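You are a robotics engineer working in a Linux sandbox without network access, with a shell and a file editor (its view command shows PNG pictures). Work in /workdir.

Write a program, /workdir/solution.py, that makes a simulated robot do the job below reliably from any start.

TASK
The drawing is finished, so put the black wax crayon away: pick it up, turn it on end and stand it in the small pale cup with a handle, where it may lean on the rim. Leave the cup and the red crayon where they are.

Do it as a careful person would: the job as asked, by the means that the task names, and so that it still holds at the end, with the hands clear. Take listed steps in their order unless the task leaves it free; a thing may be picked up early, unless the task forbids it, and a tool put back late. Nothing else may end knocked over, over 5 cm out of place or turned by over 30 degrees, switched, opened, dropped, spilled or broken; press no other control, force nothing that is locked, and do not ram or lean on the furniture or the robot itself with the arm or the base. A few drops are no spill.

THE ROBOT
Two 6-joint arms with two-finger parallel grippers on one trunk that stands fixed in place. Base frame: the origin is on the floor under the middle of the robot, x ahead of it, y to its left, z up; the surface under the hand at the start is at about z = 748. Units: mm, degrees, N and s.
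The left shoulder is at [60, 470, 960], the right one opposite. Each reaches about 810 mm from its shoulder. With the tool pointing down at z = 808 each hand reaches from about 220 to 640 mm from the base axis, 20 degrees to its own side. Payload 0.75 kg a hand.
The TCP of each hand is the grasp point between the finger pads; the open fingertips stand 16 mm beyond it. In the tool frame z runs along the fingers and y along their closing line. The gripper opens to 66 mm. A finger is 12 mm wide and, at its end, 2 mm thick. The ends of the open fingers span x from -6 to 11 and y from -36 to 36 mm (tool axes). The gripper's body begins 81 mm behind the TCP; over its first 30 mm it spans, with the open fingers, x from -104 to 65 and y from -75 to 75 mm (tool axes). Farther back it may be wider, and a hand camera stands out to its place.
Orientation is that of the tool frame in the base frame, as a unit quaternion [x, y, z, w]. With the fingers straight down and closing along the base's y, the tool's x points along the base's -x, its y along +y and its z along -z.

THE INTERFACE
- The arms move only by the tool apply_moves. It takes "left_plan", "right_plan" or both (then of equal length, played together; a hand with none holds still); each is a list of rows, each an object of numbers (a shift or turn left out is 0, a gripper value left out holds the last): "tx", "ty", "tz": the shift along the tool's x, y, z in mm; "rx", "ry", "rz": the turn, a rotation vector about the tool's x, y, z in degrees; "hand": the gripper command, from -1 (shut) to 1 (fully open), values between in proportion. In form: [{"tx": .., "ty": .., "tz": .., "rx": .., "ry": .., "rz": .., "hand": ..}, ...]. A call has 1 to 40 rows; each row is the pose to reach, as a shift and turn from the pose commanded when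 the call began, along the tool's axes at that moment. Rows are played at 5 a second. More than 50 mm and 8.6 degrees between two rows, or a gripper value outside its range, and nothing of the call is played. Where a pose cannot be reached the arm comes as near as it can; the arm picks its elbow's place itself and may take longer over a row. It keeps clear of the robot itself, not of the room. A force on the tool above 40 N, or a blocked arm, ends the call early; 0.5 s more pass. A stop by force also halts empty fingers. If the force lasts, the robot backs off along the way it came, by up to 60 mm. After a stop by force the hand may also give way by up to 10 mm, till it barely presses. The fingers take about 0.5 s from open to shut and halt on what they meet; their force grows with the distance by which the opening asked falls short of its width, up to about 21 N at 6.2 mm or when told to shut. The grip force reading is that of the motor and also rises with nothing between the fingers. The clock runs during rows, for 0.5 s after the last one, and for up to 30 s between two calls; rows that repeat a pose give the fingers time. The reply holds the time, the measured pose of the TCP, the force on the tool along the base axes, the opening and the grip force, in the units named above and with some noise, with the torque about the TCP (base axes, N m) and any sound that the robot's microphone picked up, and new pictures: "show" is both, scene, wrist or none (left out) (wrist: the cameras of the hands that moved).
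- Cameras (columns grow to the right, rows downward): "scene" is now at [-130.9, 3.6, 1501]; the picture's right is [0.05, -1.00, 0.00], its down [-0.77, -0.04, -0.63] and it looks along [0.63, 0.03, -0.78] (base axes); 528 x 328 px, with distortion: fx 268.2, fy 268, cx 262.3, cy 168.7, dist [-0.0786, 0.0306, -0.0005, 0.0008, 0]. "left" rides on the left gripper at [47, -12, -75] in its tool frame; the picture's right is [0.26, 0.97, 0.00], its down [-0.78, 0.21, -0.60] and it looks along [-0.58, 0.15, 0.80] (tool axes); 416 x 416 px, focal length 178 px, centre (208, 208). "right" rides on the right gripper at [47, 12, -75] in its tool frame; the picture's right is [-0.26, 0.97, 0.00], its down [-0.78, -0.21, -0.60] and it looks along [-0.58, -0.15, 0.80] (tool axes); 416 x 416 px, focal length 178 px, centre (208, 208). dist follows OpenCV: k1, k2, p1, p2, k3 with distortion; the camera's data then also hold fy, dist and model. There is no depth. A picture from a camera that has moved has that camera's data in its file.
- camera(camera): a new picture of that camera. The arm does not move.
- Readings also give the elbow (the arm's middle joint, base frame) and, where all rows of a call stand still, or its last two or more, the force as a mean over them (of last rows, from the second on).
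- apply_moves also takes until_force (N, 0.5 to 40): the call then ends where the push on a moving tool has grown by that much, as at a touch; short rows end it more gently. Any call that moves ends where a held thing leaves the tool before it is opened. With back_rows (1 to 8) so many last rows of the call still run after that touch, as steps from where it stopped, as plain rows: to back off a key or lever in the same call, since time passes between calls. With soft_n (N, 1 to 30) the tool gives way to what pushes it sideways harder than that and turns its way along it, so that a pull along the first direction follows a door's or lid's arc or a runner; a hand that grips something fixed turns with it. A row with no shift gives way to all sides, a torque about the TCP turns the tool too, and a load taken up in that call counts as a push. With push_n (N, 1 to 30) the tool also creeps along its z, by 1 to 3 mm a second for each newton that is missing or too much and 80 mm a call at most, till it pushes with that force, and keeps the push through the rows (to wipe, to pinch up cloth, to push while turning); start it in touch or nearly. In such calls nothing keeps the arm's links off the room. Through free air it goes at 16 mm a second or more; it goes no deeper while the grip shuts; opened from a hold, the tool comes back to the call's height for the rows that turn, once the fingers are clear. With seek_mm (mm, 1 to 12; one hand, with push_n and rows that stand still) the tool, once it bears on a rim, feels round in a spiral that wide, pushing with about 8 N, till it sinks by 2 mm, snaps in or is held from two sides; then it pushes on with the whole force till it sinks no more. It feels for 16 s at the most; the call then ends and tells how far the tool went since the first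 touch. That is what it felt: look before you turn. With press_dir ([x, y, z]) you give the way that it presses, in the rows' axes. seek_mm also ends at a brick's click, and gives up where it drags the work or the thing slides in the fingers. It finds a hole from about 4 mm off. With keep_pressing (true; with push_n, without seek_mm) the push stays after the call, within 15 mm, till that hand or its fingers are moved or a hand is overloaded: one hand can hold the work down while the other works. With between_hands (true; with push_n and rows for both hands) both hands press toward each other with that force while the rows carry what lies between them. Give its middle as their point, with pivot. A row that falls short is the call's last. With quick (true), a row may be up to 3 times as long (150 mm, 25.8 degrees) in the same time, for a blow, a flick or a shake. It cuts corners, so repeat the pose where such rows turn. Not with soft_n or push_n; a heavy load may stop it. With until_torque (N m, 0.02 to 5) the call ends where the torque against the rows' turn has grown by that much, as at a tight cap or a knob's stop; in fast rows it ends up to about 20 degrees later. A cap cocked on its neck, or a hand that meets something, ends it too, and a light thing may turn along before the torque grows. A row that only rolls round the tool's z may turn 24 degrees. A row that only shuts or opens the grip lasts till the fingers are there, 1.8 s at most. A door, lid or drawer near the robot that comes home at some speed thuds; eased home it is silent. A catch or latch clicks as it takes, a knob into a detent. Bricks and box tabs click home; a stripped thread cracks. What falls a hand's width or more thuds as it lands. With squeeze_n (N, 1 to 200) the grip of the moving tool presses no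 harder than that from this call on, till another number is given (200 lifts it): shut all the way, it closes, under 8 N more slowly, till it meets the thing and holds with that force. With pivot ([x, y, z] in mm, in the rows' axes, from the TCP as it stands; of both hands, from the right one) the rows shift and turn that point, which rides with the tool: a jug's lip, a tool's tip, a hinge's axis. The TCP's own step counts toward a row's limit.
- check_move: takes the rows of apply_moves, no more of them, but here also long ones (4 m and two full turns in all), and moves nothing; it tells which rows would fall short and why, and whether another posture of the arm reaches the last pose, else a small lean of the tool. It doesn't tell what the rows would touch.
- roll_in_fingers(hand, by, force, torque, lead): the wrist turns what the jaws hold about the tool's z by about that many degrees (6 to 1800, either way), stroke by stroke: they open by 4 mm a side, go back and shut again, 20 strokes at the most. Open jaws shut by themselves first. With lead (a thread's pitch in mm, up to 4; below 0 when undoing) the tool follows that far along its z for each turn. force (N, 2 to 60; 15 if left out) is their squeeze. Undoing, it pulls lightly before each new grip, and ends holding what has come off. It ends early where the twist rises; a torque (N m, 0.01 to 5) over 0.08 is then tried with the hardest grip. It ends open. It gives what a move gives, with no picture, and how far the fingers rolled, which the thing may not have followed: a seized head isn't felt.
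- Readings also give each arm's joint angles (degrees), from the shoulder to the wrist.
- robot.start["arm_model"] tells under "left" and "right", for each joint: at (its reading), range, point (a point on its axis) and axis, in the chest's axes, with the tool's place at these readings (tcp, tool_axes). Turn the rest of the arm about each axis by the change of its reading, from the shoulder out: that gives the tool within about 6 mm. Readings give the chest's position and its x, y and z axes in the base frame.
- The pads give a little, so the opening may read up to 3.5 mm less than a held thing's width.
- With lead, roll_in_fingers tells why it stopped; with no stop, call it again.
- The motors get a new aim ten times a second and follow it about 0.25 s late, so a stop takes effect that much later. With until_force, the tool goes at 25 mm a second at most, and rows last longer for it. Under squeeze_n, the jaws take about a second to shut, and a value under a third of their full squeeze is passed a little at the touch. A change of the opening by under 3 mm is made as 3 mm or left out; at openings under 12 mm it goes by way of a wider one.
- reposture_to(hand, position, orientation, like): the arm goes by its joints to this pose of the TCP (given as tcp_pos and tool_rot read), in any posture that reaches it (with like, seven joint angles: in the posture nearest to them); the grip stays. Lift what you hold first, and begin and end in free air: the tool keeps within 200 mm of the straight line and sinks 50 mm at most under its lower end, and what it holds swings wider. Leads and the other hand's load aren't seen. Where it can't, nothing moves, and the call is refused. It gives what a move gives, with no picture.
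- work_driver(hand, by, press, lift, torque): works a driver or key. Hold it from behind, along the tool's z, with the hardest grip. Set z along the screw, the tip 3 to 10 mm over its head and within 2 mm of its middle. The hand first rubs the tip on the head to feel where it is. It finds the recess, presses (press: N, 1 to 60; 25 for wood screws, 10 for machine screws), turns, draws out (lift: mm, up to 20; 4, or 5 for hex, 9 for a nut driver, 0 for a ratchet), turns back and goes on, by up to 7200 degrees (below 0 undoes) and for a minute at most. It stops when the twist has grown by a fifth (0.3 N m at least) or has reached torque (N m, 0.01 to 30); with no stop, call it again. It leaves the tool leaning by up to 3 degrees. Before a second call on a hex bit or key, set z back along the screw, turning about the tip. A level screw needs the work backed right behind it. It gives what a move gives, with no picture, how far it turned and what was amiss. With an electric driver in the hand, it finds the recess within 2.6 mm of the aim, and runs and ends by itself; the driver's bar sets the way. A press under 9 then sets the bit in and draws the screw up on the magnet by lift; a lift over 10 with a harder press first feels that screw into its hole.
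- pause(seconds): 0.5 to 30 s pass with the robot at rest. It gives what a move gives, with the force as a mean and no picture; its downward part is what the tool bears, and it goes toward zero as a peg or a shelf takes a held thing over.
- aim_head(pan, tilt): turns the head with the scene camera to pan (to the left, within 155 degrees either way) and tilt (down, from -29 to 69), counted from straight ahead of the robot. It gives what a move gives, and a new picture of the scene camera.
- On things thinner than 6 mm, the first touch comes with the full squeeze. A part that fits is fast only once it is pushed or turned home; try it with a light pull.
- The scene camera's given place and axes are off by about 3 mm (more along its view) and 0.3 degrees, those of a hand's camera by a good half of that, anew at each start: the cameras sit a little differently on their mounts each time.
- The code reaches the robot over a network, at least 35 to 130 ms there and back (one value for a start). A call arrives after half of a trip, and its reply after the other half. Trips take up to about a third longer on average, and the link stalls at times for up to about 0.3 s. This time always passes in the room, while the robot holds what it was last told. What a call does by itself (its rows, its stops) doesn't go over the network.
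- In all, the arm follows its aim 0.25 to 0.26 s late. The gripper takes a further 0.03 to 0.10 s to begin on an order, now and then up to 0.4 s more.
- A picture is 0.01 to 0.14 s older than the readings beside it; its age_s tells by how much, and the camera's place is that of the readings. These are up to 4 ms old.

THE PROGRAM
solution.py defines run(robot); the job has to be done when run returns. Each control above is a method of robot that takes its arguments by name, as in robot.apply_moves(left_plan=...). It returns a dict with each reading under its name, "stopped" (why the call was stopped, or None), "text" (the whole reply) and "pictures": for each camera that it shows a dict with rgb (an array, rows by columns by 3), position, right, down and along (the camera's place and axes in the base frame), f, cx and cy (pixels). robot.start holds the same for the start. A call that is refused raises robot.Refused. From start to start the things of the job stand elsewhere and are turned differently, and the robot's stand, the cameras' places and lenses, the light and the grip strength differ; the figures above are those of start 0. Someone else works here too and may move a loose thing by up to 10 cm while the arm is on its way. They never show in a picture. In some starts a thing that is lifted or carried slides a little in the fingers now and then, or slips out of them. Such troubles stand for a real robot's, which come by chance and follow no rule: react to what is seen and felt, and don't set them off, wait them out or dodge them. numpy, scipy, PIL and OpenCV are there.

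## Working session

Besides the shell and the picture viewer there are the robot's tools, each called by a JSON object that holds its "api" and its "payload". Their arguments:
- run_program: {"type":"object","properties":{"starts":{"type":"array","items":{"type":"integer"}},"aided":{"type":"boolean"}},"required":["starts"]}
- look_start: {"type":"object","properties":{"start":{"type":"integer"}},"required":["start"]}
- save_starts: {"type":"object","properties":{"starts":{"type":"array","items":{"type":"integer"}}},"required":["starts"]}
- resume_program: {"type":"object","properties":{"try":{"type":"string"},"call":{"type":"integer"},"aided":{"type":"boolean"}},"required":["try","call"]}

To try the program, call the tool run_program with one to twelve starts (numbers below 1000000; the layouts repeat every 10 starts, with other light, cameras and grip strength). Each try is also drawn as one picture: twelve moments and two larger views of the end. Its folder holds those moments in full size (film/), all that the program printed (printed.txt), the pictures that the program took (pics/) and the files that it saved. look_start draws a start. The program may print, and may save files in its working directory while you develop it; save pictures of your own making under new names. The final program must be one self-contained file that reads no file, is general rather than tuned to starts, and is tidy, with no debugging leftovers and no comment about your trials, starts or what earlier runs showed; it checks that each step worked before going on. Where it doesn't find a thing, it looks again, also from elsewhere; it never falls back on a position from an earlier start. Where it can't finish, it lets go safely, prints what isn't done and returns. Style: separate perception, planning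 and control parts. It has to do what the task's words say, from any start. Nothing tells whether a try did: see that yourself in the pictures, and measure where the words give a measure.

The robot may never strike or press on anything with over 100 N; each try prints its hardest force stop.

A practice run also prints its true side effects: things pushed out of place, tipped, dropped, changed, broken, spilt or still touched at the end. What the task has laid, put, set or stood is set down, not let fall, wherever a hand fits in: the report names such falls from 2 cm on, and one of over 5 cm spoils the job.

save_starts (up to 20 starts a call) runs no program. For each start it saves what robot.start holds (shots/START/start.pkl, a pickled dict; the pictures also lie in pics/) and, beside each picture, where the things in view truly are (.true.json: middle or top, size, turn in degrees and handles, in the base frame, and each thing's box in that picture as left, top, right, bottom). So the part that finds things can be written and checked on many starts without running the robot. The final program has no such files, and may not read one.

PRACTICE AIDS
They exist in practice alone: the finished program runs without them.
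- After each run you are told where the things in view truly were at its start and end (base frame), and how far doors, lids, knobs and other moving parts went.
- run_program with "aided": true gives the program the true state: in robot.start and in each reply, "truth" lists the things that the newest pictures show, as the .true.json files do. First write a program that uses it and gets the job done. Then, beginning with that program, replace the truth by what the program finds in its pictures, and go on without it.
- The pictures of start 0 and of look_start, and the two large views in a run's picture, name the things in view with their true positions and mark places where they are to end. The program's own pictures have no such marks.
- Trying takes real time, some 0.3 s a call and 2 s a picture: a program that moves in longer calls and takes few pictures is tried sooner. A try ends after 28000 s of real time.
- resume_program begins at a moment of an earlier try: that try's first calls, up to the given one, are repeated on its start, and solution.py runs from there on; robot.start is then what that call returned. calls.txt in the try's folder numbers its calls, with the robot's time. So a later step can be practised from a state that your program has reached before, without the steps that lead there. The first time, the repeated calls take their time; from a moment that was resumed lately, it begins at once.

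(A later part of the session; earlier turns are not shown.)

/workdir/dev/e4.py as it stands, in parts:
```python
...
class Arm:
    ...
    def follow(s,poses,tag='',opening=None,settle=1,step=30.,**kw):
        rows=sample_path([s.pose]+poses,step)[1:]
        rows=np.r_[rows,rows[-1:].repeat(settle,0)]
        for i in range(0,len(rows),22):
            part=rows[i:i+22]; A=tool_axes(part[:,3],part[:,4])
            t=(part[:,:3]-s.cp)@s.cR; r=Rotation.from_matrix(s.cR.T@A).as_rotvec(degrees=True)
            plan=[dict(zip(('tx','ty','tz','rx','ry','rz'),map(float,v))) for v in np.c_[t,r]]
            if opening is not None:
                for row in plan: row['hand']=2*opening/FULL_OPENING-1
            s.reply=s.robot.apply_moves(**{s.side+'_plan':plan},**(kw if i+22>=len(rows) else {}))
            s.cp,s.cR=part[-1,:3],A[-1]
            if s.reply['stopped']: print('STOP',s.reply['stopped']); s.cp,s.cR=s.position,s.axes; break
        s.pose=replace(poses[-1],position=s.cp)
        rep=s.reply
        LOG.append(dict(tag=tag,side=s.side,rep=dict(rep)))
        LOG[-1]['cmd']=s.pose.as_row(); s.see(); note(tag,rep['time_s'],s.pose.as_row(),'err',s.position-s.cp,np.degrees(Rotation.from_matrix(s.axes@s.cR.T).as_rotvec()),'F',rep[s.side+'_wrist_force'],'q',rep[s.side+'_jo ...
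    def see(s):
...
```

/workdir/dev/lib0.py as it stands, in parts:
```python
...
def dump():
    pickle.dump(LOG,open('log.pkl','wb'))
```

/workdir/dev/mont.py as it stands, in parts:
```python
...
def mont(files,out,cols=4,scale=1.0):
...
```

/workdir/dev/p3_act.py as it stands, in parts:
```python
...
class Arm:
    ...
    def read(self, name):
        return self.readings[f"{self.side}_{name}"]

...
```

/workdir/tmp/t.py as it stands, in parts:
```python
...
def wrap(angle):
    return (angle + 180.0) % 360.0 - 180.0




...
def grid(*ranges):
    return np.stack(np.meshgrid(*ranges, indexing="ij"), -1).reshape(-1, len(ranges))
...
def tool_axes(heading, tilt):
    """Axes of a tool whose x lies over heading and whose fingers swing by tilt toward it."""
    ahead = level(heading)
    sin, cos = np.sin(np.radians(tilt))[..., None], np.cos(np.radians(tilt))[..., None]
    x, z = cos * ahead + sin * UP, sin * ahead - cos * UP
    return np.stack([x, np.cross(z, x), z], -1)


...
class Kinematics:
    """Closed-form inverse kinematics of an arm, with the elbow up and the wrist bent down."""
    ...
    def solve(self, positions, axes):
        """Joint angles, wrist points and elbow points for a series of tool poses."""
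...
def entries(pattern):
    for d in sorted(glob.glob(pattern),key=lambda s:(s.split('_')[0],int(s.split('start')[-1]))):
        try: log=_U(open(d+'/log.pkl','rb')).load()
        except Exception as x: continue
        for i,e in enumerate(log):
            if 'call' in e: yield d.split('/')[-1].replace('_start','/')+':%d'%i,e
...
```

```bash
cd /workdir/dev && cat p3_act.py p9_dev.py build.sh
```

```text
# ------------------------------------------------------------------- control

ROUNDS = 12                 # of looking at the table and acting on what is seen
ROWS_PER_CALL = 24


class Setback(Exception):
    """A step didn't work; the job goes on with a new look at the table."""


class Arm:
    """Moves one arm, and knows what it was last told and what it holds."""

    def __init__(self, robot, side):
        self.robot, self.side, self.readings = robot, side, robot.start
        self.kinematics = Kinematics(robot.start["arm_model"][side], np.array(robot.start["chest position"]))
        self.hold = None
        self.aim_where_it_is()

    def read(self, name):
        return self.readings[f"{self.side}_{name}"]

    @property
    def position(self):
        return np.array(self.read("tcp_pos"))

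    @property
    def axes(self):
        return Rotation.from_quat(self.read("tool_rot")).as_matrix()

    @property
    def has_crayon_between_fingers(self):
        return 5.0 < self.read("opening") < 14.0

    def aim_where_it_is(self):
        self.aim_axes = self.axes
        heading, fingers = heading_of(self.aim_axes[:, 1]) + 90.0, self.aim_axes[:, 2]
        self.aim = Pose(self.position, heading, np.degrees(np.arctan2(fingers @ level(heading), -fingers[2])))

    def plan_for(self, rows, opening=None):
        shifts = (rows[:, :3] - self.aim.position) @ self.aim_axes
        turns = Rotation.from_matrix(self.aim_axes.T @ tool_axes(rows[:, 3], rows[:, 4])).as_rotvec(degrees=True)
        hand = {} if opening is None else {"hand": 2.0 * opening / FULL_OPENING - 1.0}
        return {f"{self.side}_plan": [dict(zip(("tx", "ty", "tz", "rx", "ry", "rz"), row), **hand)
                                      for row in np.c_[shifts, turns].tolist()]}

    def can_follow(self, poses):
        """Whether the robot, too, finds the poses in reach and clear of its body."""
        rows = sample_path([self.aim, *poses], step=80.0, turn=25.0)[1:]
        return "fall short" not in self.robot.check_move(**self.plan_for(rows[:40]))["text"]

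    def follow(self, poses, opening=None, still_rows=1):
        """Goes through the poses; a stop or the loss of the crayon is a setback."""
        path = sample_path([self.aim, *poses])
        path = np.r_[path[1:], path[-1:].repeat(still_rows, 0)]
        for rows in np.array_split(path, np.ceil(len(path) / ROWS_PER_CALL)):
            self.readings = self.robot.apply_moves(**self.plan_for(rows, opening))
            self.aim = Pose(rows[-1, :3], *rows[-1, 3:])
            self.aim_axes = self.aim.axes
            trouble = self.readings["stopped"]
            if "out of reach" in self.readings["text"]:
                trouble = "a pose was out of reach"
            if trouble:
                self.aim_where_it_is()
            if self.hold is not None and not self.has_crayon_between_fingers:
                self.hold, trouble = None, "the crayon has left the fingers"
            if trouble:
                raise Setback(trouble)

    def reach(self, pose, tolerance=2.0):
        """Brings the measured TCP to a pose near by, making up for the soft joints."""
        for _ in range(5):
            heading = self.aim.heading + wrap(pose.heading - self.aim.heading)
            self.follow([Pose(self.aim.position + pose.position - self.position, heading, pose.tilt)])
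            if np.linalg.norm(pose.position - self.position) < tolerance:
                break

    def touch_down(self, lowest):
        """Sinks in short steps until the hand bears on something, and eases off again."""
        free_forces = []
        while self.position[2] > lowest:
            height = self.position[2]
            self.follow([self.aim.shifted(-2.5 * UP)], still_rows=2)
            force = self.read("mean force")[2]
            if force > np.median(free_forces or [14.0]) + 4.0:
                self.follow([self.aim.shifted(2.5 * UP)])
                return
            if height - self.position[2] > 1.8:
                free_forces.append(force)
        raise Setback("the table wasn't felt")

    def shut(self):
        self.follow([], 0.0, still_rows=4)

    def let_go(self, opening):
        self.hold = None
        self.follow([], opening, still_rows=5)
        if self.read("opening") < opening - 5.0:
            raise Setback("the fingers didn't open")

    def look(self):
        """A view from the hand's camera, with the fingers marked as hiding what lies behind them."""
        view = View(self.robot.camera(camera=self.side)["pictures"][self.side])
        for hull in finger_hulls(self.read("opening")):
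            view.hide(self.in_base(hull))
        return view

    def in_base(self, points):
        return self.position + points @ self.axes.T


class Job:
    """Looks at the table and acts on what it sees, until the crayon stands in the cup."""

    def __init__(self, robot):
        self.robot = robot
        self.arms = {side: Arm(robot, side) for side in ("left", "right")}
        self.layout = Layout(None, None, [])
        self.not_found_at = []
        self.picked_as = None
        self.crayon_seen_in_cup = False

    @property
    def holder(self):
        return next((arm for arm in self.arms.values() if arm.hold is not None), None)

    def planner(self, arm):
        return Planner(arm.kinematics, self.layout)

    def run(self):
        for _ in range(ROUNDS):
            try:
                if self.look_and_act():
                    print("The black crayon stands in the cup.")
                    return
            except (Setback, self.robot.Refused) as setback:
                print(f"Looking again: {setback}.")
        self.give_up()

    def look_and_act(self):
        """One round; True where it finds the job done."""
        self.park_arms()
        self.survey()
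        if self.holder is None and self.layout.crayon is None:
            if self.crayon_seen_in_cup:
                return True
            return self.search_for_crayon()
        if self.holder is None:
            self.fetch()
        if self.holder is not None:
            self.deliver(self.holder)
        return False

    def give_up(self):
        for step in (lambda: self.holder and self.lay_down(self.holder), self.park_arms):
            try:
                step()
            except (Setback, self.robot.Refused) as setback:
                print(f"While stopping: {setback}.")
        print("The black crayon stands in the cup." if self.crayon_seen_in_cup else
              "Not done: the black crayon doesn't stand in the cup.")

    # Travelling

    def travel(self, arm, goal, opening=None, onward=()):
        """Takes the arm to the goal, if there is a way there and on through the onward poses."""
        route = self.planner(arm).route(arm.aim, goal, opening or arm.read("opening"), arm.hold)
        if route is None or not arm.can_follow(route + [replace(pose, heading=route[-1].heading) for pose in onward]):
            return False
        arm.follow(route, opening)
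        return True

    def park(self, arm):
        goal = park_pose(arm.kinematics.shoulder)
        if np.linalg.norm(arm.aim.position - goal.position) < 1.0:
            return
        clear = TRAVEL_HEIGHTS[0] + (0.0 if arm.hold is None else 55.0 * (arm.aim.tilt < 0.0))
        if arm.position[2] < clear - 15.0:
            arm.follow([arm.aim.raised_to(clear + 10.0)])
        if not self.travel(arm, goal):
            high = arm.aim.raised_to(TRAVEL_HEIGHTS[-1])
            arm.follow([high, replace(goal, heading=high.heading + wrap(goal.heading - high.heading))])

    def park_arms(self):
        for arm in self.arms.values():
            self.park(arm)

    # Finding the things

    def is_trusted(self, place):
        """False where a hand's camera has twice failed to confirm what was seen from afar."""
        return sum(np.linalg.norm(place - other) < 20.0 for other in self.not_found_at) < 2

    def take_in(self, view):
        """Fills the gaps in the layout from a view of the table."""
        black, red = crayons_from_afar(view)
        self.layout.others = self.layout.others or red
        self.layout.crayon = self.layout.crayon or next((one for one in black if self.is_trusted(one.centre)), None)
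        self.layout.cup = self.layout.cup or next((one for one in find_cups(view) if self.is_trusted(one.rim)), None)

    def survey(self):
        """Finds the things anew with the head's camera; the hands look for a cup that it doesn't show."""
        earlier, self.layout = self.layout, Layout(None, None, [])
        self.take_in(View(self.robot.aim_head(pan=0.0, tilt=55.0)["pictures"]["scene"]))
        self.layout.others = self.layout.others or earlier.others
        if self.layout.cup is None and not self.crayon_seen_in_cup:
            self.scout("cup")

    def scout(self, missing):
        """Looks over the table with the free hands until the missing thing is found."""
        for arm in self.arms.values():
            for pose in scouting_poses(arm.kinematics.shoulder) if arm.hold is None else ():
                if getattr(self.layout, missing) is None and self.travel(arm, pose, FULL_OPENING):
                    self.take_in(arm.look())
            self.park(arm)
        if getattr(self.layout, missing) is None:
            self.not_found_at.clear()
            raise Setback(f"the {missing} wasn't found")

    def search_for_crayon(self):
        """Seeks a crayon that the head doesn't see, first in the cup; fetches it where it lies elsewhere."""
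        options = ranked((cost, arm, pose) for arm in self.arms.values()
                         for cost, pose in self.planner(arm).insertions(Hold.as_picked(28.0)))
        for _, arm, pose in options:
            if self.travel(arm, insertion_stages(self.layout.cup, pose)[0], FULL_OPENING):
                view = arm.look()
                self.crayon_seen_in_cup = stands_in_cup(view, self.confirm_cup(view))
                self.park(arm)
                break
        if not self.crayon_seen_in_cup:
            self.scout("crayon")
            self.fetch()
        return self.crayon_seen_in_cup

    def confirm_cup(self, view):
        """The cup as a hand's camera sees it near where the layout has it."""
        cup = track_cup(view, self.layout.cup, 45.0)
        if cup is None:
            self.not_found_at.append(self.layout.cup.rim)
            raise Setback("the cup isn't where it was seen")
        return cup

    # Picking up

    def fetch(self):
        """Picks the crayon up, or, where the hand has no room for that, rakes it into the open."""
        planners = {side: self.planner(arm) for side, arm in self.arms.items()}
        for _, side, pose, stroke in ways_to_fetch(planners, self.layout.crayon):
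            arm = self.arms[side]
            if self.travel(arm, look_pose(pose), RAKE_OPENING if stroke else PICK_OPENING, [pose]):
                self.come_down(arm, pose)
                return self.rake(arm, stroke) if stroke else self.pick_up(arm)
        raise Setback("no hand can get at the crayon")

    def come_down(self, arm, pose):
        """Sets the fingertips on the table at the pose, steering by the crayon as the hand sees it."""
        crayon = self.layout.crayon
        for height, distance, angle in ((38.0, 45.0, 15.0), (15.0, 20.0, 6.0), (11.0, 7.0, 5.0)):
            seen = crayon_close_by(arm.look())
            if seen is None or not seen.is_near(crayon, distance, angle):
                self.not_found_at.append(self.layout.crayon.centre)
                raise Setback("the crayon isn't where it was seen")
            pose, crayon = pose.following(crayon, seen), seen
            arm.reach(pose.shifted(height * UP), height / 6.0)
        self.crayon_seen_in_cup = False
        arm.touch_down(pose.position[2] - 12.0)
        if arm.position[2] > pose.position[2] + 7.0:
            raise Setback("the fingers came down on something")

    def rake(self, arm, stroke):
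        start = replace(arm.aim, position=arm.position + 1.5 * UP)
        for drawn in np.linspace(0.0, stroke, int(stroke / 8.0) + 1)[1:]:
            arm.reach(start.shifted(drawn * level(start.heading)), 3.0)
        arm.follow([arm.aim.shifted(30.0 * UP - 5.0 * level(start.heading))])

    def pick_up(self, arm):
        arm.shut()
        if not arm.has_crayon_between_fingers:
            arm.let_go(PICK_OPENING)
            raise Setback("the fingers didn't close on the crayon")
        arm.hold = self.picked_as = Hold.as_picked(arm.aim.tilt)
        arm.reach(look_pose(replace(arm.aim, position=arm.position)), 25.0)
        self.look_while_holding(arm)

    def look_while_holding(self, arm):
        """A view with the crayon marked as hiding what lies behind it; brings the hold up to date."""
        view = arm.look()
        length = free_length(view, arm.in_base(self.picked_as.pinch), arm.axes @ self.picked_as.direction)
        DEBUG['length'] = length
        if length is not None:
            arm.hold = self.picked_as.as_seen(length)
        view.hide(arm.in_base(arm.hold.outline()), 2)
        return view

    # Setting down

    def deliver(self, arm):
        """Stands the held crayon in the cup, or lays it down where this arm can't do that."""
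        for _, pose in self.planner(arm).insertions(arm.hold):
            first, *onward = insertion_stages(self.layout.cup, pose)
            if self.travel(arm, first, onward=[*onward, pose]):
                return self.stand_in_cup(arm, pose.heading, pose.tilt)
        self.lay_down(arm)

    def stand_in_cup(self, arm, heading, tilt):
        """Lowers the crayon stage by stage, steering by the cup's rim as the hand sees it, and lets go."""
        def followed(view, reach):
            seen = track_cup(view, cup, reach)
            if seen is None:
                raise Setback("the cup was lost from sight")
            return seen

        cup = self.confirm_cup(self.look_while_holding(arm))
        for stage, (reach, holding_in_sight) in enumerate(((25.0, True), (15.0, False), (12.0, False), (12.0, False)), 1):
            for _ in range(3):
                arm.reach(insertion_stages(cup, insertion_pose(cup, arm.hold, heading, tilt))[stage], 3.0)
                view = self.look_while_holding(arm) if holding_in_sight else arm.look()
                if not holding_in_sight:
                    view.hide(arm.in_base(arm.hold.outline()), 2)
                earlier, cup = cup, followed(view, reach)
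                if np.linalg.norm(cup.rim - earlier.rim) < 0.4 * reach:
                    break
            else:
                raise Setback("the cup doesn't stand still")
        arm.reach(insertion_pose(cup, arm.hold, heading, tilt))
        arm.let_go(RELEASE_OPENING)
        arm.reach(retreat_pose(replace(arm.aim, position=arm.position)), 8.0)
        view = arm.look()
        self.crayon_seen_in_cup = stands_in_cup(view, followed(view, 20.0))

    def lay_down(self, arm):
        for _, pose in self.planner(arm).layings(arm.hold):
            if self.travel(arm, look_pose(pose), onward=[pose]):
                arm.reach(pose.shifted(35.0 * UP), 10.0)
                arm.touch_down(pose.position[2] - 35.0)
                return arm.let_go(PICK_OPENING)
        raise Setback("there is no room to lay the crayon down")


def run(robot):
    Job(robot).run()


import pickle, inspect
np.set_printoptions(precision=1, suppress=True, linewidth=220)
_run = run
class Spy:
    def __init__(s, robot):
        s.robot, s.start, s.Refused = robot, robot.start, robot.Refused
        s.log = [dict(call='start', tag='start', rep=dict(robot.start))]
        s.txt = open('trace.txt', 'w')
    def note(s, *a): print(*a, file=s.txt, flush=True)
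    def flush(s):
        if DEBUG: s.note('    dbg', {k: (np.round(np.array(v[:3], float) * 100) if isinstance(v, tuple) else v) for k, v in DEBUG.items()}); DEBUG.clear()
    def __getattr__(s, name):
        def call(**kw):
            s.flush()
            fr = inspect.currentframe().f_back; names = []; loc = {}
            while fr is not None and fr.f_code.co_name != 'run':
                names.append(fr.f_code.co_name)
                for k, v in fr.f_locals.items():
                    if k in ('stage', 'height', 'cup', 'crayon') and fr.f_code.co_name in ('stand_in_cup', 'come_down'): loc.setdefault(k, v)
                    if isinstance(v, Arm): loc.setdefault('arm', v)
                fr = fr.f_back
            tag = '<'.join(n for n in names if n not in ('follow', 'look_and_act', 'park_arms', '<genexpr>'))
            rep = getattr(s.robot, name)(**kw)
            arm = loc.get('arm'); side = arm and arm.side
            e = dict(call=name, tag=tag, side=side, rep=dict(rep), stage=loc.get('stage'), height=loc.get('height'))
            if arm: e.update(aim=arm.aim.as_row(), hold=arm.hold and (arm.hold.pinch, arm.hold.end), arm_readings={k: v for k, v in arm.readings.items() if k != 'pictures'})
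            if loc.get('cup') is not None: e['cup'] = (loc['cup'].rim, loc['cup'].axis)
            s.log.append(e)
            line = [len(s.log) - 1, name, tag, side, rep.get('time_s')]
            if name == 'apply_moves':
                line += [len(kw[side + '_plan']), np.array(rep[side + '_tcp_pos']), 'F', np.array(rep[side + '_wrist_force']), 'o', rep[side + '_opening']]
                line += [l for l in rep['text'].split('\n') if not l.startswith(('time_s', 'left', 'right', 'chest', 'head')) or 'reach' in l]
            if name == 'check_move': line.append(rep['text'][:200])
            if name in ('camera', 'aim_head'):
                if loc.get('cup') is not None: line += ['cup', loc['cup'].rim]
                if loc.get('crayon') is not None: line += ['cr', loc['crayon'].centre, round(loc['crayon'].heading)]
                line += [(t.get('centre', t.get('top')), t['yaw'], t.get('tilt')) for t in rep.get('truth') or [] if t['name'] == 'wax crayon' and t['yaw'] != -170 or 'top' in t]
            s.note(*line)
            return rep
        return call
def run(robot):
    spy = Spy(robot)
    try: _run(spy)
    finally:
        spy.flush(); pickle.dump(spy.log, open('log.pkl', 'wb'))
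cd /workdir; cat dev/p0_head.py dev/p1_see.py dev/p2_plan.py dev/p3_act.py dev/p9_dev.py > solution.py; python3 -c "import solution"
```

```bash
cd /workdir && cut -c1-260 runs/010_start19/trace.txt | head -120; cat runs/010_start19/printed.txt
```

```text
1 check_move can_follow<travel<park left None every row is in reach
2 apply_moves travel<park left 2.5 9 [320.8 431.1 998.4] F [14.4 -3.1  4.8] o 65.9
3 check_move can_follow<travel<park right None every row is in reach
4 apply_moves travel<park right 6.1 14 [ 316.7 -429.6  996.2] F [11.2  3.3  3.6] o 65.9
5 aim_head survey None 7.4 ([306.0, -13.0, 753.0], -14.0, 0) ([328.0, 117.0, 755.0], -92.0, None)
    dbg {'find_cup': array([44., 25.]), 'handle': array([18.,  2.])}
6 check_move can_follow<travel<fetch right None every row is in reach
7 apply_moves travel<fetch right 13.1 19 [290.9 -65.6 853.6] F [ -7.1 -10.4   3.3] o 30.0
8 camera look<come_down<fetch right None cr [301.1 -22.9 753.5] -105 ([306.0, -13.0, 753.0], -14.0, 0) ([328.0, 117.0, 755.0], -92.0, None)
9 apply_moves reach<come_down<fetch right 14.4 3 [299.7 -48.  799.6] F [-6.1 -9.7  5.5] o 30.0
10 camera look<come_down<fetch right None cr [306.6 -21.7 750. ] -107 ([247.0, -40.0, 754.0], 173.0, 155) ([328.0, 117.0, 755.0], -92.0, None)
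11 apply_moves park right 15.8 4 [297.1 -50.6 844.5] F [  1.2  -0.1 -10.1] o 30.0
12 check_move can_follow<travel<park right None every row is in reach
13 apply_moves travel<park right 20.6 20 [ 319.3 -431.6  997.3] F [13.7  2.6  0.4] o 30.0
14 aim_head survey None 21.6 ([225.0, -38.0, 754.0], -7.0, 58) ([328.0, 117.0, 755.0], -92.0, None)
    dbg {'find_cup': array([44., 24.]), 'handle': array([16.,  2.])}
15 check_move can_follow<travel<fetch right None every row is in reach
16 apply_moves travel<fetch right 29.0 16 [ 253.3 -227.5  921.7] F [-8.4 -8.4  0.7] o 44.1
17 apply_moves travel<fetch right 32.6 15 [201.9 -42.9 853.7] F [ -8.7 -14.3   1.7] o 44.1
18 camera look<come_down<fetch right None cr [219.7 -45.7 753.5] 82 ([225.0, -38.0, 754.0], -7.0, 58) ([328.0, 117.0, 755.0], -92.0, None)
19 check_move can_follow<travel<park right None every row is in reach
20 apply_moves travel<park right 36.6 16 [ 262.4 -247.7  928.7] F [ 9.2  8.9 -4.4] o 44.1
21 apply_moves travel<park right 40.1 15 [ 316.5 -431.3 1001. ] F [-10.7   0.3  -5.5] o 44.1
22 aim_head survey None 41.2 ([225.0, -38.0, 754.0], -7.0, 58) ([328.0, 117.0, 755.0], -92.0, None)
    dbg {'find_cup': array([45., 25.]), 'handle': array([17.,  2.])}
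23 check_move can_follow<travel<fetch right None every row is in reach
24 apply_moves travel<fetch right 47.7 16 [ 254.5 -227.3  922.4] F [-8.2 -7.3 -0.1] o 44.1
25 apply_moves travel<fetch right 51.3 15 [202.9 -45.8 853.5] F [ -8.8 -13.3   1.2] o 44.1
26 camera look<come_down<fetch right None cr [219.1 -47.5 753.5] -98 ([225.0, -38.0, 754.0], -7.0, 58) ([328.0, 117.0, 755.0], -92.0, None)
27 apply_moves reach<come_down<fetch right 52.6 3 [214.2 -37.1 805. ] F [ -8.  -13.3   5.2] o 44.1
28 camera look<come_down<fetch right None cr [222.8 -38.1 755.8] 81 ([225.0, -38.0, 754.0], -7.0, 58) ([328.0, 117.0, 755.0], -92.0, None)
29 apply_moves reach<come_down<fetch right 53.7 2 [218.6 -34.5 779.1] F [ -7.7 -11.4   6.8] o 44.1
30 apply_moves reach<come_down<fetch right 54.6 2 [221.2 -35.4 778.9] F [-1.9 -1.   2.3] o 44.1
31 camera look<come_down<fetch right None cr [224.8 -37.7 755. ] 80 ([225.0, -38.0, 754.0], -7.0, 58) ([328.0, 117.0, 755.0], -92.0, None)
32 apply_moves reach<come_down<fetch right 55.7 2 [221.2 -39.2 773.7] F [4.6 7.1 0. ] o 44.1
33 apply_moves reach<come_down<fetch right 56.7 2 [221.2 -39.4 773.7] F [ 2.9  6.9 -1.7] o 44.1
34 apply_moves reach<come_down<fetch right 57.6 2 [220.6 -39.9 774.2] F [-2.5 -2.7 -3.5] o 44.1
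35 apply_moves reach<come_down<fetch right 58.7 2 [220.3 -39.8 775.8] F [-4.2 -5.  -4.7] o 44.1
36 apply_moves reach<come_down<fetch right 59.6 2 [222.3 -36.5 780.3] F [-5.  -7.4 -1.6] o 44.1
37 apply_moves touch_down<come_down<fetch right 60.8 3 [222.4 -36.3 780.5] F [-1.2 -2.9 -1.6] o 44.1
38 apply_moves touch_down<come_down<fetch right 62.0 3 [222.5 -36.1 780.5] F [-2.4 -4.8  1.8] o 44.1
39 apply_moves touch_down<come_down<fetch right 63.1 3 [223.2 -35.5 780.3] F [-4.4 -9.3  3.6] o 44.1
40 apply_moves touch_down<come_down<fetch right 64.3 3 [224.1 -34.7 779.9] F [-3.1 -7.   4.6] o 44.1
41 apply_moves touch_down<come_down<fetch right 65.5 3 [224.1 -34.8 777.9] F [-5.5 -9.7  5.6] o 44.1
42 apply_moves touch_down<come_down<fetch right 66.6 3 [224.2 -34.4 774.9] F [ -6.8 -10.7   4.8] o 44.1
43 apply_moves touch_down<come_down<fetch right 67.8 3 [224.3 -34.  774.6] F [-5.  -7.2  7.9] o 44.1
44 apply_moves touch_down<come_down<fetch right 68.9 3 [223.  -32.7 773.2] F [-3.2 -4.8  8.5] o 44.1
45 apply_moves touch_down<come_down<fetch right 70.1 3 [222.4 -32.2 772.8] F [-5.  -7.7 11.3] o 44.5
46 apply_moves touch_down<come_down<fetch right 71.0 2 [222.2 -32.  772.5] F [-6.1 -8.6  8.1] o 44.1
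47 apply_moves reach<rake<fetch right 72.0 2 [230.8 -31.9 773.3] F [-11.  -12.7   6.5] o 44.1
48 apply_moves reach<rake<fetch right 73.0 2 [238.5 -35.9 773.4] F [ -9.5 -11.5   6.5] o 44.1
49 apply_moves reach<rake<fetch right 73.9 2 [247.  -37.5 772.9] F [-11.  -13.6   6.3] o 44.1
50 apply_moves reach<rake<fetch right 74.9 2 [256.  -39.9 773.9] F [-11.7 -13.5   5.3] o 44.1
51 apply_moves reach<rake<fetch right 75.8 2 [261.7 -38.  774.8] F [-12.2 -13.8   4.5] o 44.1
52 apply_moves reach<rake<fetch right 76.8 2 [271.4 -42.6 772.9] F [-11.8 -13.4   5.4] o 44.1
53 apply_moves reach<rake<fetch right 77.7 2 [280.5 -43.  773.9] F [-12.3 -12.9   5.4] o 44.1
54 apply_moves reach<rake<fetch right 78.7 2 [286.2 -44.5 774.4] F [-13.5 -13.6   5.3] o 44.1
55 apply_moves reach<rake<fetch right 79.7 2 [295.8 -44.8 774.5] F [-13.7 -14.3   5.6] o 44.1
56 apply_moves rake<fetch right 80.8 3 [291.4 -49.  785.5] F [12.5 14.6 -9.1] o 44.1
57 apply_moves park right 82.0 3 [289.8 -50.6 843.9] F [-1.   0.8 -9.1] o 44.1
58 check_move can_follow<travel<park right None every row is in reach
59 apply_moves travel<park right 85.8 15 [ 306.9 -244.8  928.4] F [10.   8.3 -3.1] o 44.1
60 apply_moves travel<park right 89.3 15 [ 318.3 -431.7  996.2] F [-2.8 -0.2 -6.7] o 44.1
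61 aim_head survey None 90.4 ([301.0, -42.0, 753.0], -6.0, 45) ([328.0, 117.0, 755.0], -92.0, None)
    dbg {'find_cup': array([44., 23.]), 'handle': array([16.,  2.])}
62 check_move can_follow<travel<fetch right None every row is in reach
63 apply_moves travel<fetch right 95.8 18 [288.5 -93.6 856.1] F [-5.  -9.2  3.1] o 30.0
64 camera look<come_down<fetch right None cr [295.9 -52.5 753.5] 83 ([301.0, -42.0, 753.0], -6.0, 45) ([328.0, 117.0, 755.0], -92.0, None)
65 apply_moves reach<come_down<fetch right 97.3 4 [299.8 -77.8 800.4] F [-6.2 -9.5  5.2] o 30.0
66 camera look<come_down<fetch right None cr [300.5 -49.4 749.2] -98 ([301.0, -42.0, 753.0], -6.0, 45) ([328.0, 117.0, 755.0], -92.0, None)
67 apply_moves reach<come_down<fetch right 98.3 2 [300.2 -75.2 776.9] F [-3.1 -6.1  6.6] o 30.0
68 camera look<come_down<fetch right None cr [303.1 -49.2 750.2] -99 ([301.0, -42.0, 753.0], -6.0, 45) ([328.0, 117.0, 755.0], -92.0, None)
69 apply_moves reach<come_down<fetch right 99.4 2 [300.5 -74.4 774.7] F [-0.6 -0.8  6.7] o 30.0
70 apply_moves reach<come_down<fetch right 100.4 2 [300.8 -74.2 774. ] F [1.1 3.  6.4] o 30.0
71 apply_moves reach<come_down<fetch right 101.3 2 [299.  -76.9 771.6] F [1.3 1.7 4.5] o 30.0
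72 apply_moves reach<come_down<fetch right 102.3 2 [299.5 -78.3 771.2] F [-3.7 -6.4  2.8] o 30.0
73 apply_moves reach<come_down<fetch right 103.2 2 [300.5 -77.8 772. ] F [-7.2 -8.9  2. ] o 30.0
74 apply_moves touch_down<come_down<fetch right 104.4 3 [300.2 -77.5 771. ] F [-4.6 -6.3  7.3] o 30.0
75 apply_moves touch_down<come_down<fetch right 105.6 3 [300.2 -77.3 768.7] F [-6.4 -8.   7.5] o 30.0
76 apply_moves touch_down<come_down<fetch right 106.7 3 [300.3 -77.  766. ] F [-6.2 -8.2  7.3] o 30.0
77 apply_moves touch_down<come_down<fetch right 107.9 3 [300.6 -76.7 763.6] F [-5.2 -7.4  6.9] o 30.0
78 apply_moves touch_down<come_down<fetch right 109.0 3 [301.  -76.2 763.4] F [-3.3 -6.4  9.2] o 30.0
79 apply_moves touch_down<come_down<fetch right 110.2 3 [301.4 -75.8 763.4] F [ -7.1 -11.4  15. ] o 30.4
80 apply_moves touch_down<come_down<fetch right 111.2 2 [301.4 -75.8 763.3] F [ -6.  -10.7  11.2] o 30.4
81 apply_moves shut<pick_up<fetch right 112.7 4 [300.  -74.4 763.1] F [-6.3 -6.2  8.1] o 9.4
82 apply_moves reach<pick_up<fetch right 114.1 4 [298.8 -92.6 832.9] F [ 8.2 11.8 -8.6] o 9.4
83 camera look<look_while_holding<pick_up<fetch right None ([299.0, -60.0, 823.0], -6.0, 43) ([328.0, 117.0, 755.0], -92.0, None)
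    dbg {'length': np.float64(66.5)}
84 check_move can_follow<travel<deliver right None every row is in reach
85 apply_moves travel<deliver right 117.8 14 [290.3 -27.6 879.1] F [ -5.6 -16.7  -0.6] o 9.4
86 apply_moves travel<deliver right 121.2 14 [282.4  38.7 886. ] F [ 2.9 16.3 -6.8] o 9.4
87 camera look<look_while_holding<stand_in_cup<deliver right None ([273.0, 52.0, 862.0], 168.0, 78) ([328.0, 117.0, 755.0], -92.0, None)
    dbg {'length': np.float64(65.0), 'track': array([64., 49., 46.])}
88 apply_moves reach<stand_in_cup<deliver right 123.7 3 [308.6  76.9 914.3] F [ -3.7 -16.5   2. ] o 9.4
89 apply_moves reach<stand_in_cup<deliver right 124.6 2 [310.6  78.2 902.5] F [-0.6  2.1  6.2] o 9.4
90 apply_moves reach<stand_in_cup<deliver right 125.6 2 [310.5  75.7 894.3] F [-0.8  1.3  5.2] o 9.4
91 camera look<look_while_holding<stand_in_cup<deliver right None cup [338.1  95.9 807.4] ([301.0, 90.0, 871.0], 169.0, 80) ([328.0, 117.0, 755.0], -92.0, None)
    dbg {'length': np.float64(66.0), 'track': array([67., 58., 53.])}
92 apply_moves reach<stand_in_cup<deliver right 127.6 2 [315.2  81.2 884.7] F [ -5.2 -13.4   3.7] o 9.4
93 apply_moves reach<stand_in_cup<deliver right 128.6 2 [316.3  86.2 889.1] F [ -3.7 -15.7   3.4] o 9.4
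94 camera look<look_while_holding<stand_in_cup<deliver right None cup [343.1 104.  800.6] ([307.0, 100.0, 866.0], 169.0, 80) ([328.0, 117.0, 755.0], -92.0, None)
    dbg {'length': np.float64(65.5), 'track': array([80., 61., 56.])}
95 apply_moves reach<stand_in_cup<deliver right 130.7 3 [346.6 104.9 879.8] F [ -5.8 -16.6   3.7] o 9.4
96 camera look<stand_in_cup<deliver right None cup [343.2 105.  800. ] ([338.0, 119.0, 857.0], 168.0, 80) ([328.0, 117.0, 755.0], -92.0, None)
    dbg {'track': array([56., 63., 59.])}
97 apply_moves reach<stand_in_cup<deliver right 133.3 2 [343.9 107.5 860.5] F [-2.7 -4.6  5.6] o 9.4
98 apply_moves reach<stand_in_cup<deliver right 134.3 2 [341.8 108.1 857.5] F [0.7 1.5 5.3] o 9.4
99 camera look<stand_in_cup<deliver right None cup [340.7 105.9 802.9] ([332.0, 123.0, 835.0], 168.0, 80) ([328.0, 117.0, 755.0], -92.0, None)
    dbg {'track': array([85., 67., 61.])}
100 apply_moves reach<stand_in_cup<deliver right 136.4 2 [341.2 105.9 836.8] F [0.9 1.7 4.4] o 9.4
101 camera look<stand_in_cup<deliver right None cup [341.6 105.5 802.2] ([331.0, 120.0, 813.0], 168.0, 80) ([328.0, 117.0, 755.0], -92.0, None)
    dbg {'track': array([80., 63., 56.])}
102 apply_moves reach<stand_in_cup<deliver right 138.6 2 [340.5 105.5 821.7] F [-0.9  1.9  5.2] o 9.4
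103 apply_moves reach<stand_in_cup<deliver right 139.6 2 [342.  106.2 819.3] F [ -7.2 -16.2   7.7] o 9.4
104 apply_moves let_go<stand_in_cup<deliver right 141.3 5 [343.2 104.9 816.6] F [ -4.4 -10.    6. ] o 22.2
105 apply_moves reach<stand_in_cup<deliver right 142.7 4 [310.6  79.2 844. ] F [ 5.8 17.5 -8.8] o 22.2
106 apply_moves reach<stand_in_cup<deliver right 143.7 2 [310.3  79.1 863.7] F [ 1.2  0.9 -8.2] o 22.2
107 camera look<stand_in_cup<deliver right None cup [343.6 106.  802.1] ([331.0, 118.0, 788.0], 171.0, 70) ([328.0, 117.0, 755.0], -92.0, None)
    dbg {'track': array([100.,  60.,  51.]), 'in_cup': np.float64(1.0)}
108 check_move can_follow<travel<park right None every row is in reach
Looking again: the crayon isn't where it was seen.
Looking again: the crayon isn't where it was seen.
The black crayon stands in the cup.
```

```bash
cd /workdir && cat dev/t_log.py dev/t_miss.py dev/t_mc.py dev/mont.py; ls runs/010_start19; nproc
```

```text
import sys,time,pickle,glob; sys.path.insert(0,'dev')
from mont import mont
np.set_printoptions(precision=1,suppress=True,linewidth=200)
class _U(pickle.Unpickler):
    def find_class(s,m,n):
        try: return super().find_class(m,n)
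        except Exception: return globals()[n]
def entries(pattern):
    for d in sorted(glob.glob(pattern),key=lambda s:(s.split('_')[0],int(s.split('start')[-1]))):
        try: log=_U(open(d+'/log.pkl','rb')).load()
        except Exception as x: continue
        for i,e in enumerate(log):
            if 'call' in e: yield d.split('/')[-1].replace('_start','/')+':%d'%i,e
def hview(e):
    s=e['side']; r=e['arm_readings']; v=View(e['rep']['pictures'][s]); P=np.array(r[s+'_tcp_pos']); R=Rotation.from_quat(r[s+'_tool_rot']).as_matrix()
    for h in finger_hulls(r[s+'_opening']): v.hide(P+h@R.T)
    return v,P,R
def draw(v,n=''):
    im=(v.rgb[:,:,::-1]*255).astype(np.uint8).copy()
    cs,_=cv2.findContours(v.hidden.astype(np.uint8),cv2.RETR_LIST,cv2.CHAIN_APPROX_NONE); cv2.drawContours(im,cs,-1,(255,255,0),1)
    cv2.putText(im,n,(5,im.shape[0]-6),0,0.5,(0,255,255),1)
    return im
def black(e):
    T=[t for t in e['rep'].get('truth') or [] if t['name']=='wax crayon' and not (t['yaw']==-170 and t['tilt']==0)]
    return T[0] if T else None
def truecup(e):
    T=[t for t in e['rep'].get('truth') or [] if 'top' in t]
    return T[0] if T else None
ims=[]; seen={}; tot=0; bad=[]
for n,e in entries(sys.argv[1]):
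    if e['call']=='camera' and 'come_down' in e['tag']:
        v,P,R=hview(e); c=crayon_close_by(v); t=black(e); tot+=1
        if t is None: continue
        off=(np.array(t['centre'])-P)@tool_axes(e['aim'][3],0.)
        if abs(off[1])>22 or not 5<off[0]<70: continue
        if c is None or np.linalg.norm(c.centre-t['centre'])>25:
            bad.append(n); k=n.split(':')[0]; seen[k]=seen.get(k,0)+1
            if seen[k]<=2: ims.append(draw(v,n))
print(tot,len(bad),bad)
if ims: mont(ims[:12],'tmp/m.png',4)
import pickle,json,time,sys,collections
np.set_printoptions(precision=0,suppress=True,linewidth=200)
def truth_layout(things):
    cr=[t for t in things if t['name']=='wax crayon']
    top=[t for t in things if t['name']=='espresso cup' and 'top' in t][0]
    cs=[Crayon(np.array(t['centre']),t['yaw']-90.) for t in cr]
    return Layout(Cup(np.array([*top['top'][:2],806.]),UP,top['yaw']),cs[0],cs[1:])
d=pickle.load(open('shots/0/start.pkl','rb'))
K={s:Kinematics(d['arm_model'][s],np.array(d['chest position'])) for s in ('left','right')}
LAY=[truth_layout(json.load(open(f'shots/{s}/pics/000_scene.true.json'))['things']) for s in range(10)]
park=lambda k:Pose(np.array([320,k.shoulder[1]*0.92,1000.]),180.,0.)
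def solve(lay,verbose=False):
    opts=[]; anyg=False
    for side,k in K.items():
        P=Planner(k,lay); g=P.grasps(lay.crayon)
        if not g: continue
        anyg=True
        hold=Hold.as_picked(g[0][1].tilt); ins=P.insertions(hold)
        if ins: opts.append((g[0][0]+ins[0][0],side,g[0],ins[0],P,hold))
    if not opts:
        if anyg: return 'relay',0
        for side,k in K.items():
            if Planner(k,lay).rakes(lay.crayon): return 'rake',0
        return 'none',0
    c,side,g,ins,P,hold=min(opts,key=lambda o:o[0])
    r1=P.route(park(K[side]),look_pose(g[1]),66); r2=P.route(look_pose(g[1]),insertion_stages(lay.cup,ins[1])[0],11,hold); r3=P.route(retreat_pose(ins[1]),park(K[side]),22)
    if verbose: print(side,round(g[0],1),g[1].as_row(),round(ins[0],1),ins[1].as_row(),[None if r is None else (len(sample_path(r)),int(max(p.position[2] for p in r[1:-1]))) for r in (r1,r2,r3)])
    if None in (r1,r2,r3): return 'noroute%d'%[r1,r2,r3].index(None),c
    return 'ok' if c<12 else 'tight',c
t0=time.time()
for s in range(10): solve(LAY[s],True)
print(time.time()-t0)
rng=np.random.default_rng(0); C=collections.Counter()
for i in range(int(sys.argv[1])):
    L=LAY[i%10]; sh=rng.uniform(60,100)*level(rng.uniform(0,360))
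    if i%30<20: L=replace(L,crayon=Crayon(L.crayon.centre+sh,L.crayon.heading+rng.uniform(-45,45))); w='crayon'
    else: L=replace(L,cup=Cup(L.cup.rim+sh,UP,L.cup.handle+rng.uniform(-45,45))); w='cup'
    P=Planner(K['left'],L); gap=P.thing_distance(np.linspace(*L.crayon.ends,9)).min()
    if gap<10 or L.cup.rim[0]<210: continue
    r,c=solve(L); C[w,r]+=1
    if r not in('ok','tight','rake'): print(i%10,w,r,L.crayon.centre,round(L.crayon.heading),L.cup.rim,round(gap))
print(sorted(C.items()))
import sys, cv2, numpy as np
def mont(files,out,cols=4,scale=1.0):
    ims=[cv2.imread(f) if isinstance(f,str) else f for f in files]
    h=max(i.shape[0] for i in ims); w=max(i.shape[1] for i in ims)
    t=[]
    for f,i in zip(files,ims):
        c=np.zeros((h,w,3),np.uint8); c[:i.shape[0],:i.shape[1]]=i
        if isinstance(f,str): cv2.putText(c,f.split('/')[-1][:-4],(3,h-6),0,0.45,(0,255,0),1)
        t.append(c)
    while len(t)%cols: t.append(np.zeros((h,w,3),np.uint8))
    m=np.vstack([np.hstack(t[r:r+cols]) for r in range(0,len(t),cols)])
    if scale!=1: m=cv2.resize(m,None,fx=scale,fy=scale,interpolation=cv2.INTER_AREA if scale<1 else cv2.INTER_CUBIC)
    cv2.imwrite(out,m)
if __name__=='__main__':
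    mont(sys.argv[3:],'/workdir/tmp/m.png',int(sys.argv[1]),float(sys.argv[2]))
calls.txt
film
film.png
log.pkl
pics
printed.txt
solution.py
trace.txt
2
```

```bash
cd /workdir && cat > dev/t_lag.py <<'EOF'
import matplotlib; matplotlib.use('Agg'); import matplotlib.pyplot as plt
rows=[]
import collections
byrun=collections.defaultdict(list)
for n,e in entries(sys.argv[1]): byrun[n.split(':')[0]].append((n,e))
for run,L in byrun.items():
    st=L[0][1]['rep']
    K={s:Kinematics(st['arm_model'][s],np.array(st['chest position'])) for s in ('left','right')}
    for i,(n,e) in enumerate(L):
        if e['call']!='apply_moves' or e['rep']['stopped'] or 'out of reach' in e['rep']['text']: continue
        s=e['side']; nxt=next((x for _,x in L[i+1:] if x.get('side')==s),None)
        if nxt is None: continue
        def ik(row): return K[s].solve(row[None,:3],tool_axes(row[3:4],row[4:5]))[0][0]
        def ikm(r): return K[s].solve(np.array(r[s+'_tcp_pos'])[None],Rotation.from_quat(r[s+'_tool_rot']).as_matrix()[None])[0][0]
        q0c,q1c=ik(e['aim']),ik(nxt['aim']); q0,q1=ikm(e['arm_readings']),ikm(e['rep'])
        contact=any(k in e['tag'] for k in ('touch_down','shut','rake','let_go'))
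        rows.append((run,s,contact,q0c,q1c,q0,q1,np.delete(np.array(e['rep'][s+'_joint angles']),2),e['tag'],n))
pickle.dump(rows,open('tmp/lag.pkl','wb'))
fig,ax=plt.subplots(2,6,figsize=(20,8))
for j in range(6):
    for run in byrun:
        R=[r for r in rows if r[0]==run and not r[2]]
        x=np.array([wrap(r[4][j]-r[5][j]) for r in R]); y=np.array([wrap(r[4][j]-r[6][j]) for r in R])
        ax[0,j].plot(np.clip(x,-4,4),y,'.',ms=3); ax[0,j].set_ylim(-2.5,2.5); ax[0,j].grid(True)
        ax[1,j].plot([r[6][j] for r in R],[wrap(r[7][j]-r[6][j]) for r in R],'.',ms=3)
plt.tight_layout(); plt.savefig('tmp/m.png',dpi=80)
EOF
cat dev/p0_head.py dev/p1_see.py dev/p2_plan.py dev/t_log.py dev/t_lag.py > tmp/t.py && time python3 tmp/t.py 'runs/010_*'
```

```text
Traceback (most recent call last):
  File "/workdir/tmp/t.py", line 804, in <module>
    import matplotlib; matplotlib.use('Agg'); import matplotlib.pyplot as plt
    ^^^^^^^^^^^^^^^^^
ModuleNotFoundError: No module named 'matplotlib'

real	0m1.099s
user	0m1.171s
sys	0m0.124s
```

```bash
cd /workdir && python3 - <<'EOF'
s=open('dev/t_lag.py').read()
s=s.replace("import matplotlib; matplotlib.use('Agg'); import matplotlib.pyplot as plt\n","")
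s=s[:s.index('fig,ax=')]+'''
ims=[]
for j in range(6):
    im=np.full((400,400,3),255,np.uint8)
    for g in range(-4,5): cv2.line(im,(200+g*45,0),(200+g*45,400),(220,220,220)); cv2.line(im,(0,200+g*80),(400,200+g*80),(220,220,220))
    for k,run in enumerate(byrun):
        col=[int(c) for c in np.random.default_rng(k).integers(0,220,3)]
        for r in rows:
            if r[0]==run and not r[2]:
                x,y=np.clip(wrap(r[4][j]-r[5][j]),-4+k*.03,4-k*.03),wrap(r[4][j]-r[6][j])
                cv2.circle(im,(int(200+45*x),int(200-80*y)),1,col,-1)
    cv2.putText(im,'joint %d'%j,(5,15),0,.5,(0,0,0)); ims.append(im)
mont(ims,'tmp/m.png',3)
print(np.std([wrap(r[7]-r[6]) for r in rows],0),np.mean([wrap(r[7]-r[6]) for r in rows],0))
'''
open('dev/t_lag.py','w').write(s)
EOF
cat dev/p0_head.py dev/p1_see.py dev/p2_plan.py dev/t_log.py dev/t_lag.py > tmp/t.py && time python3 tmp/t.py 'runs/010_*'
```

```text
[39.8  0.1  0.1 42.3  0.1 59.5] [24.5  0.   0.  14.6  0.  10.1]
real	0m4.455s
user	0m2.645s
sys	0m1.992s
```

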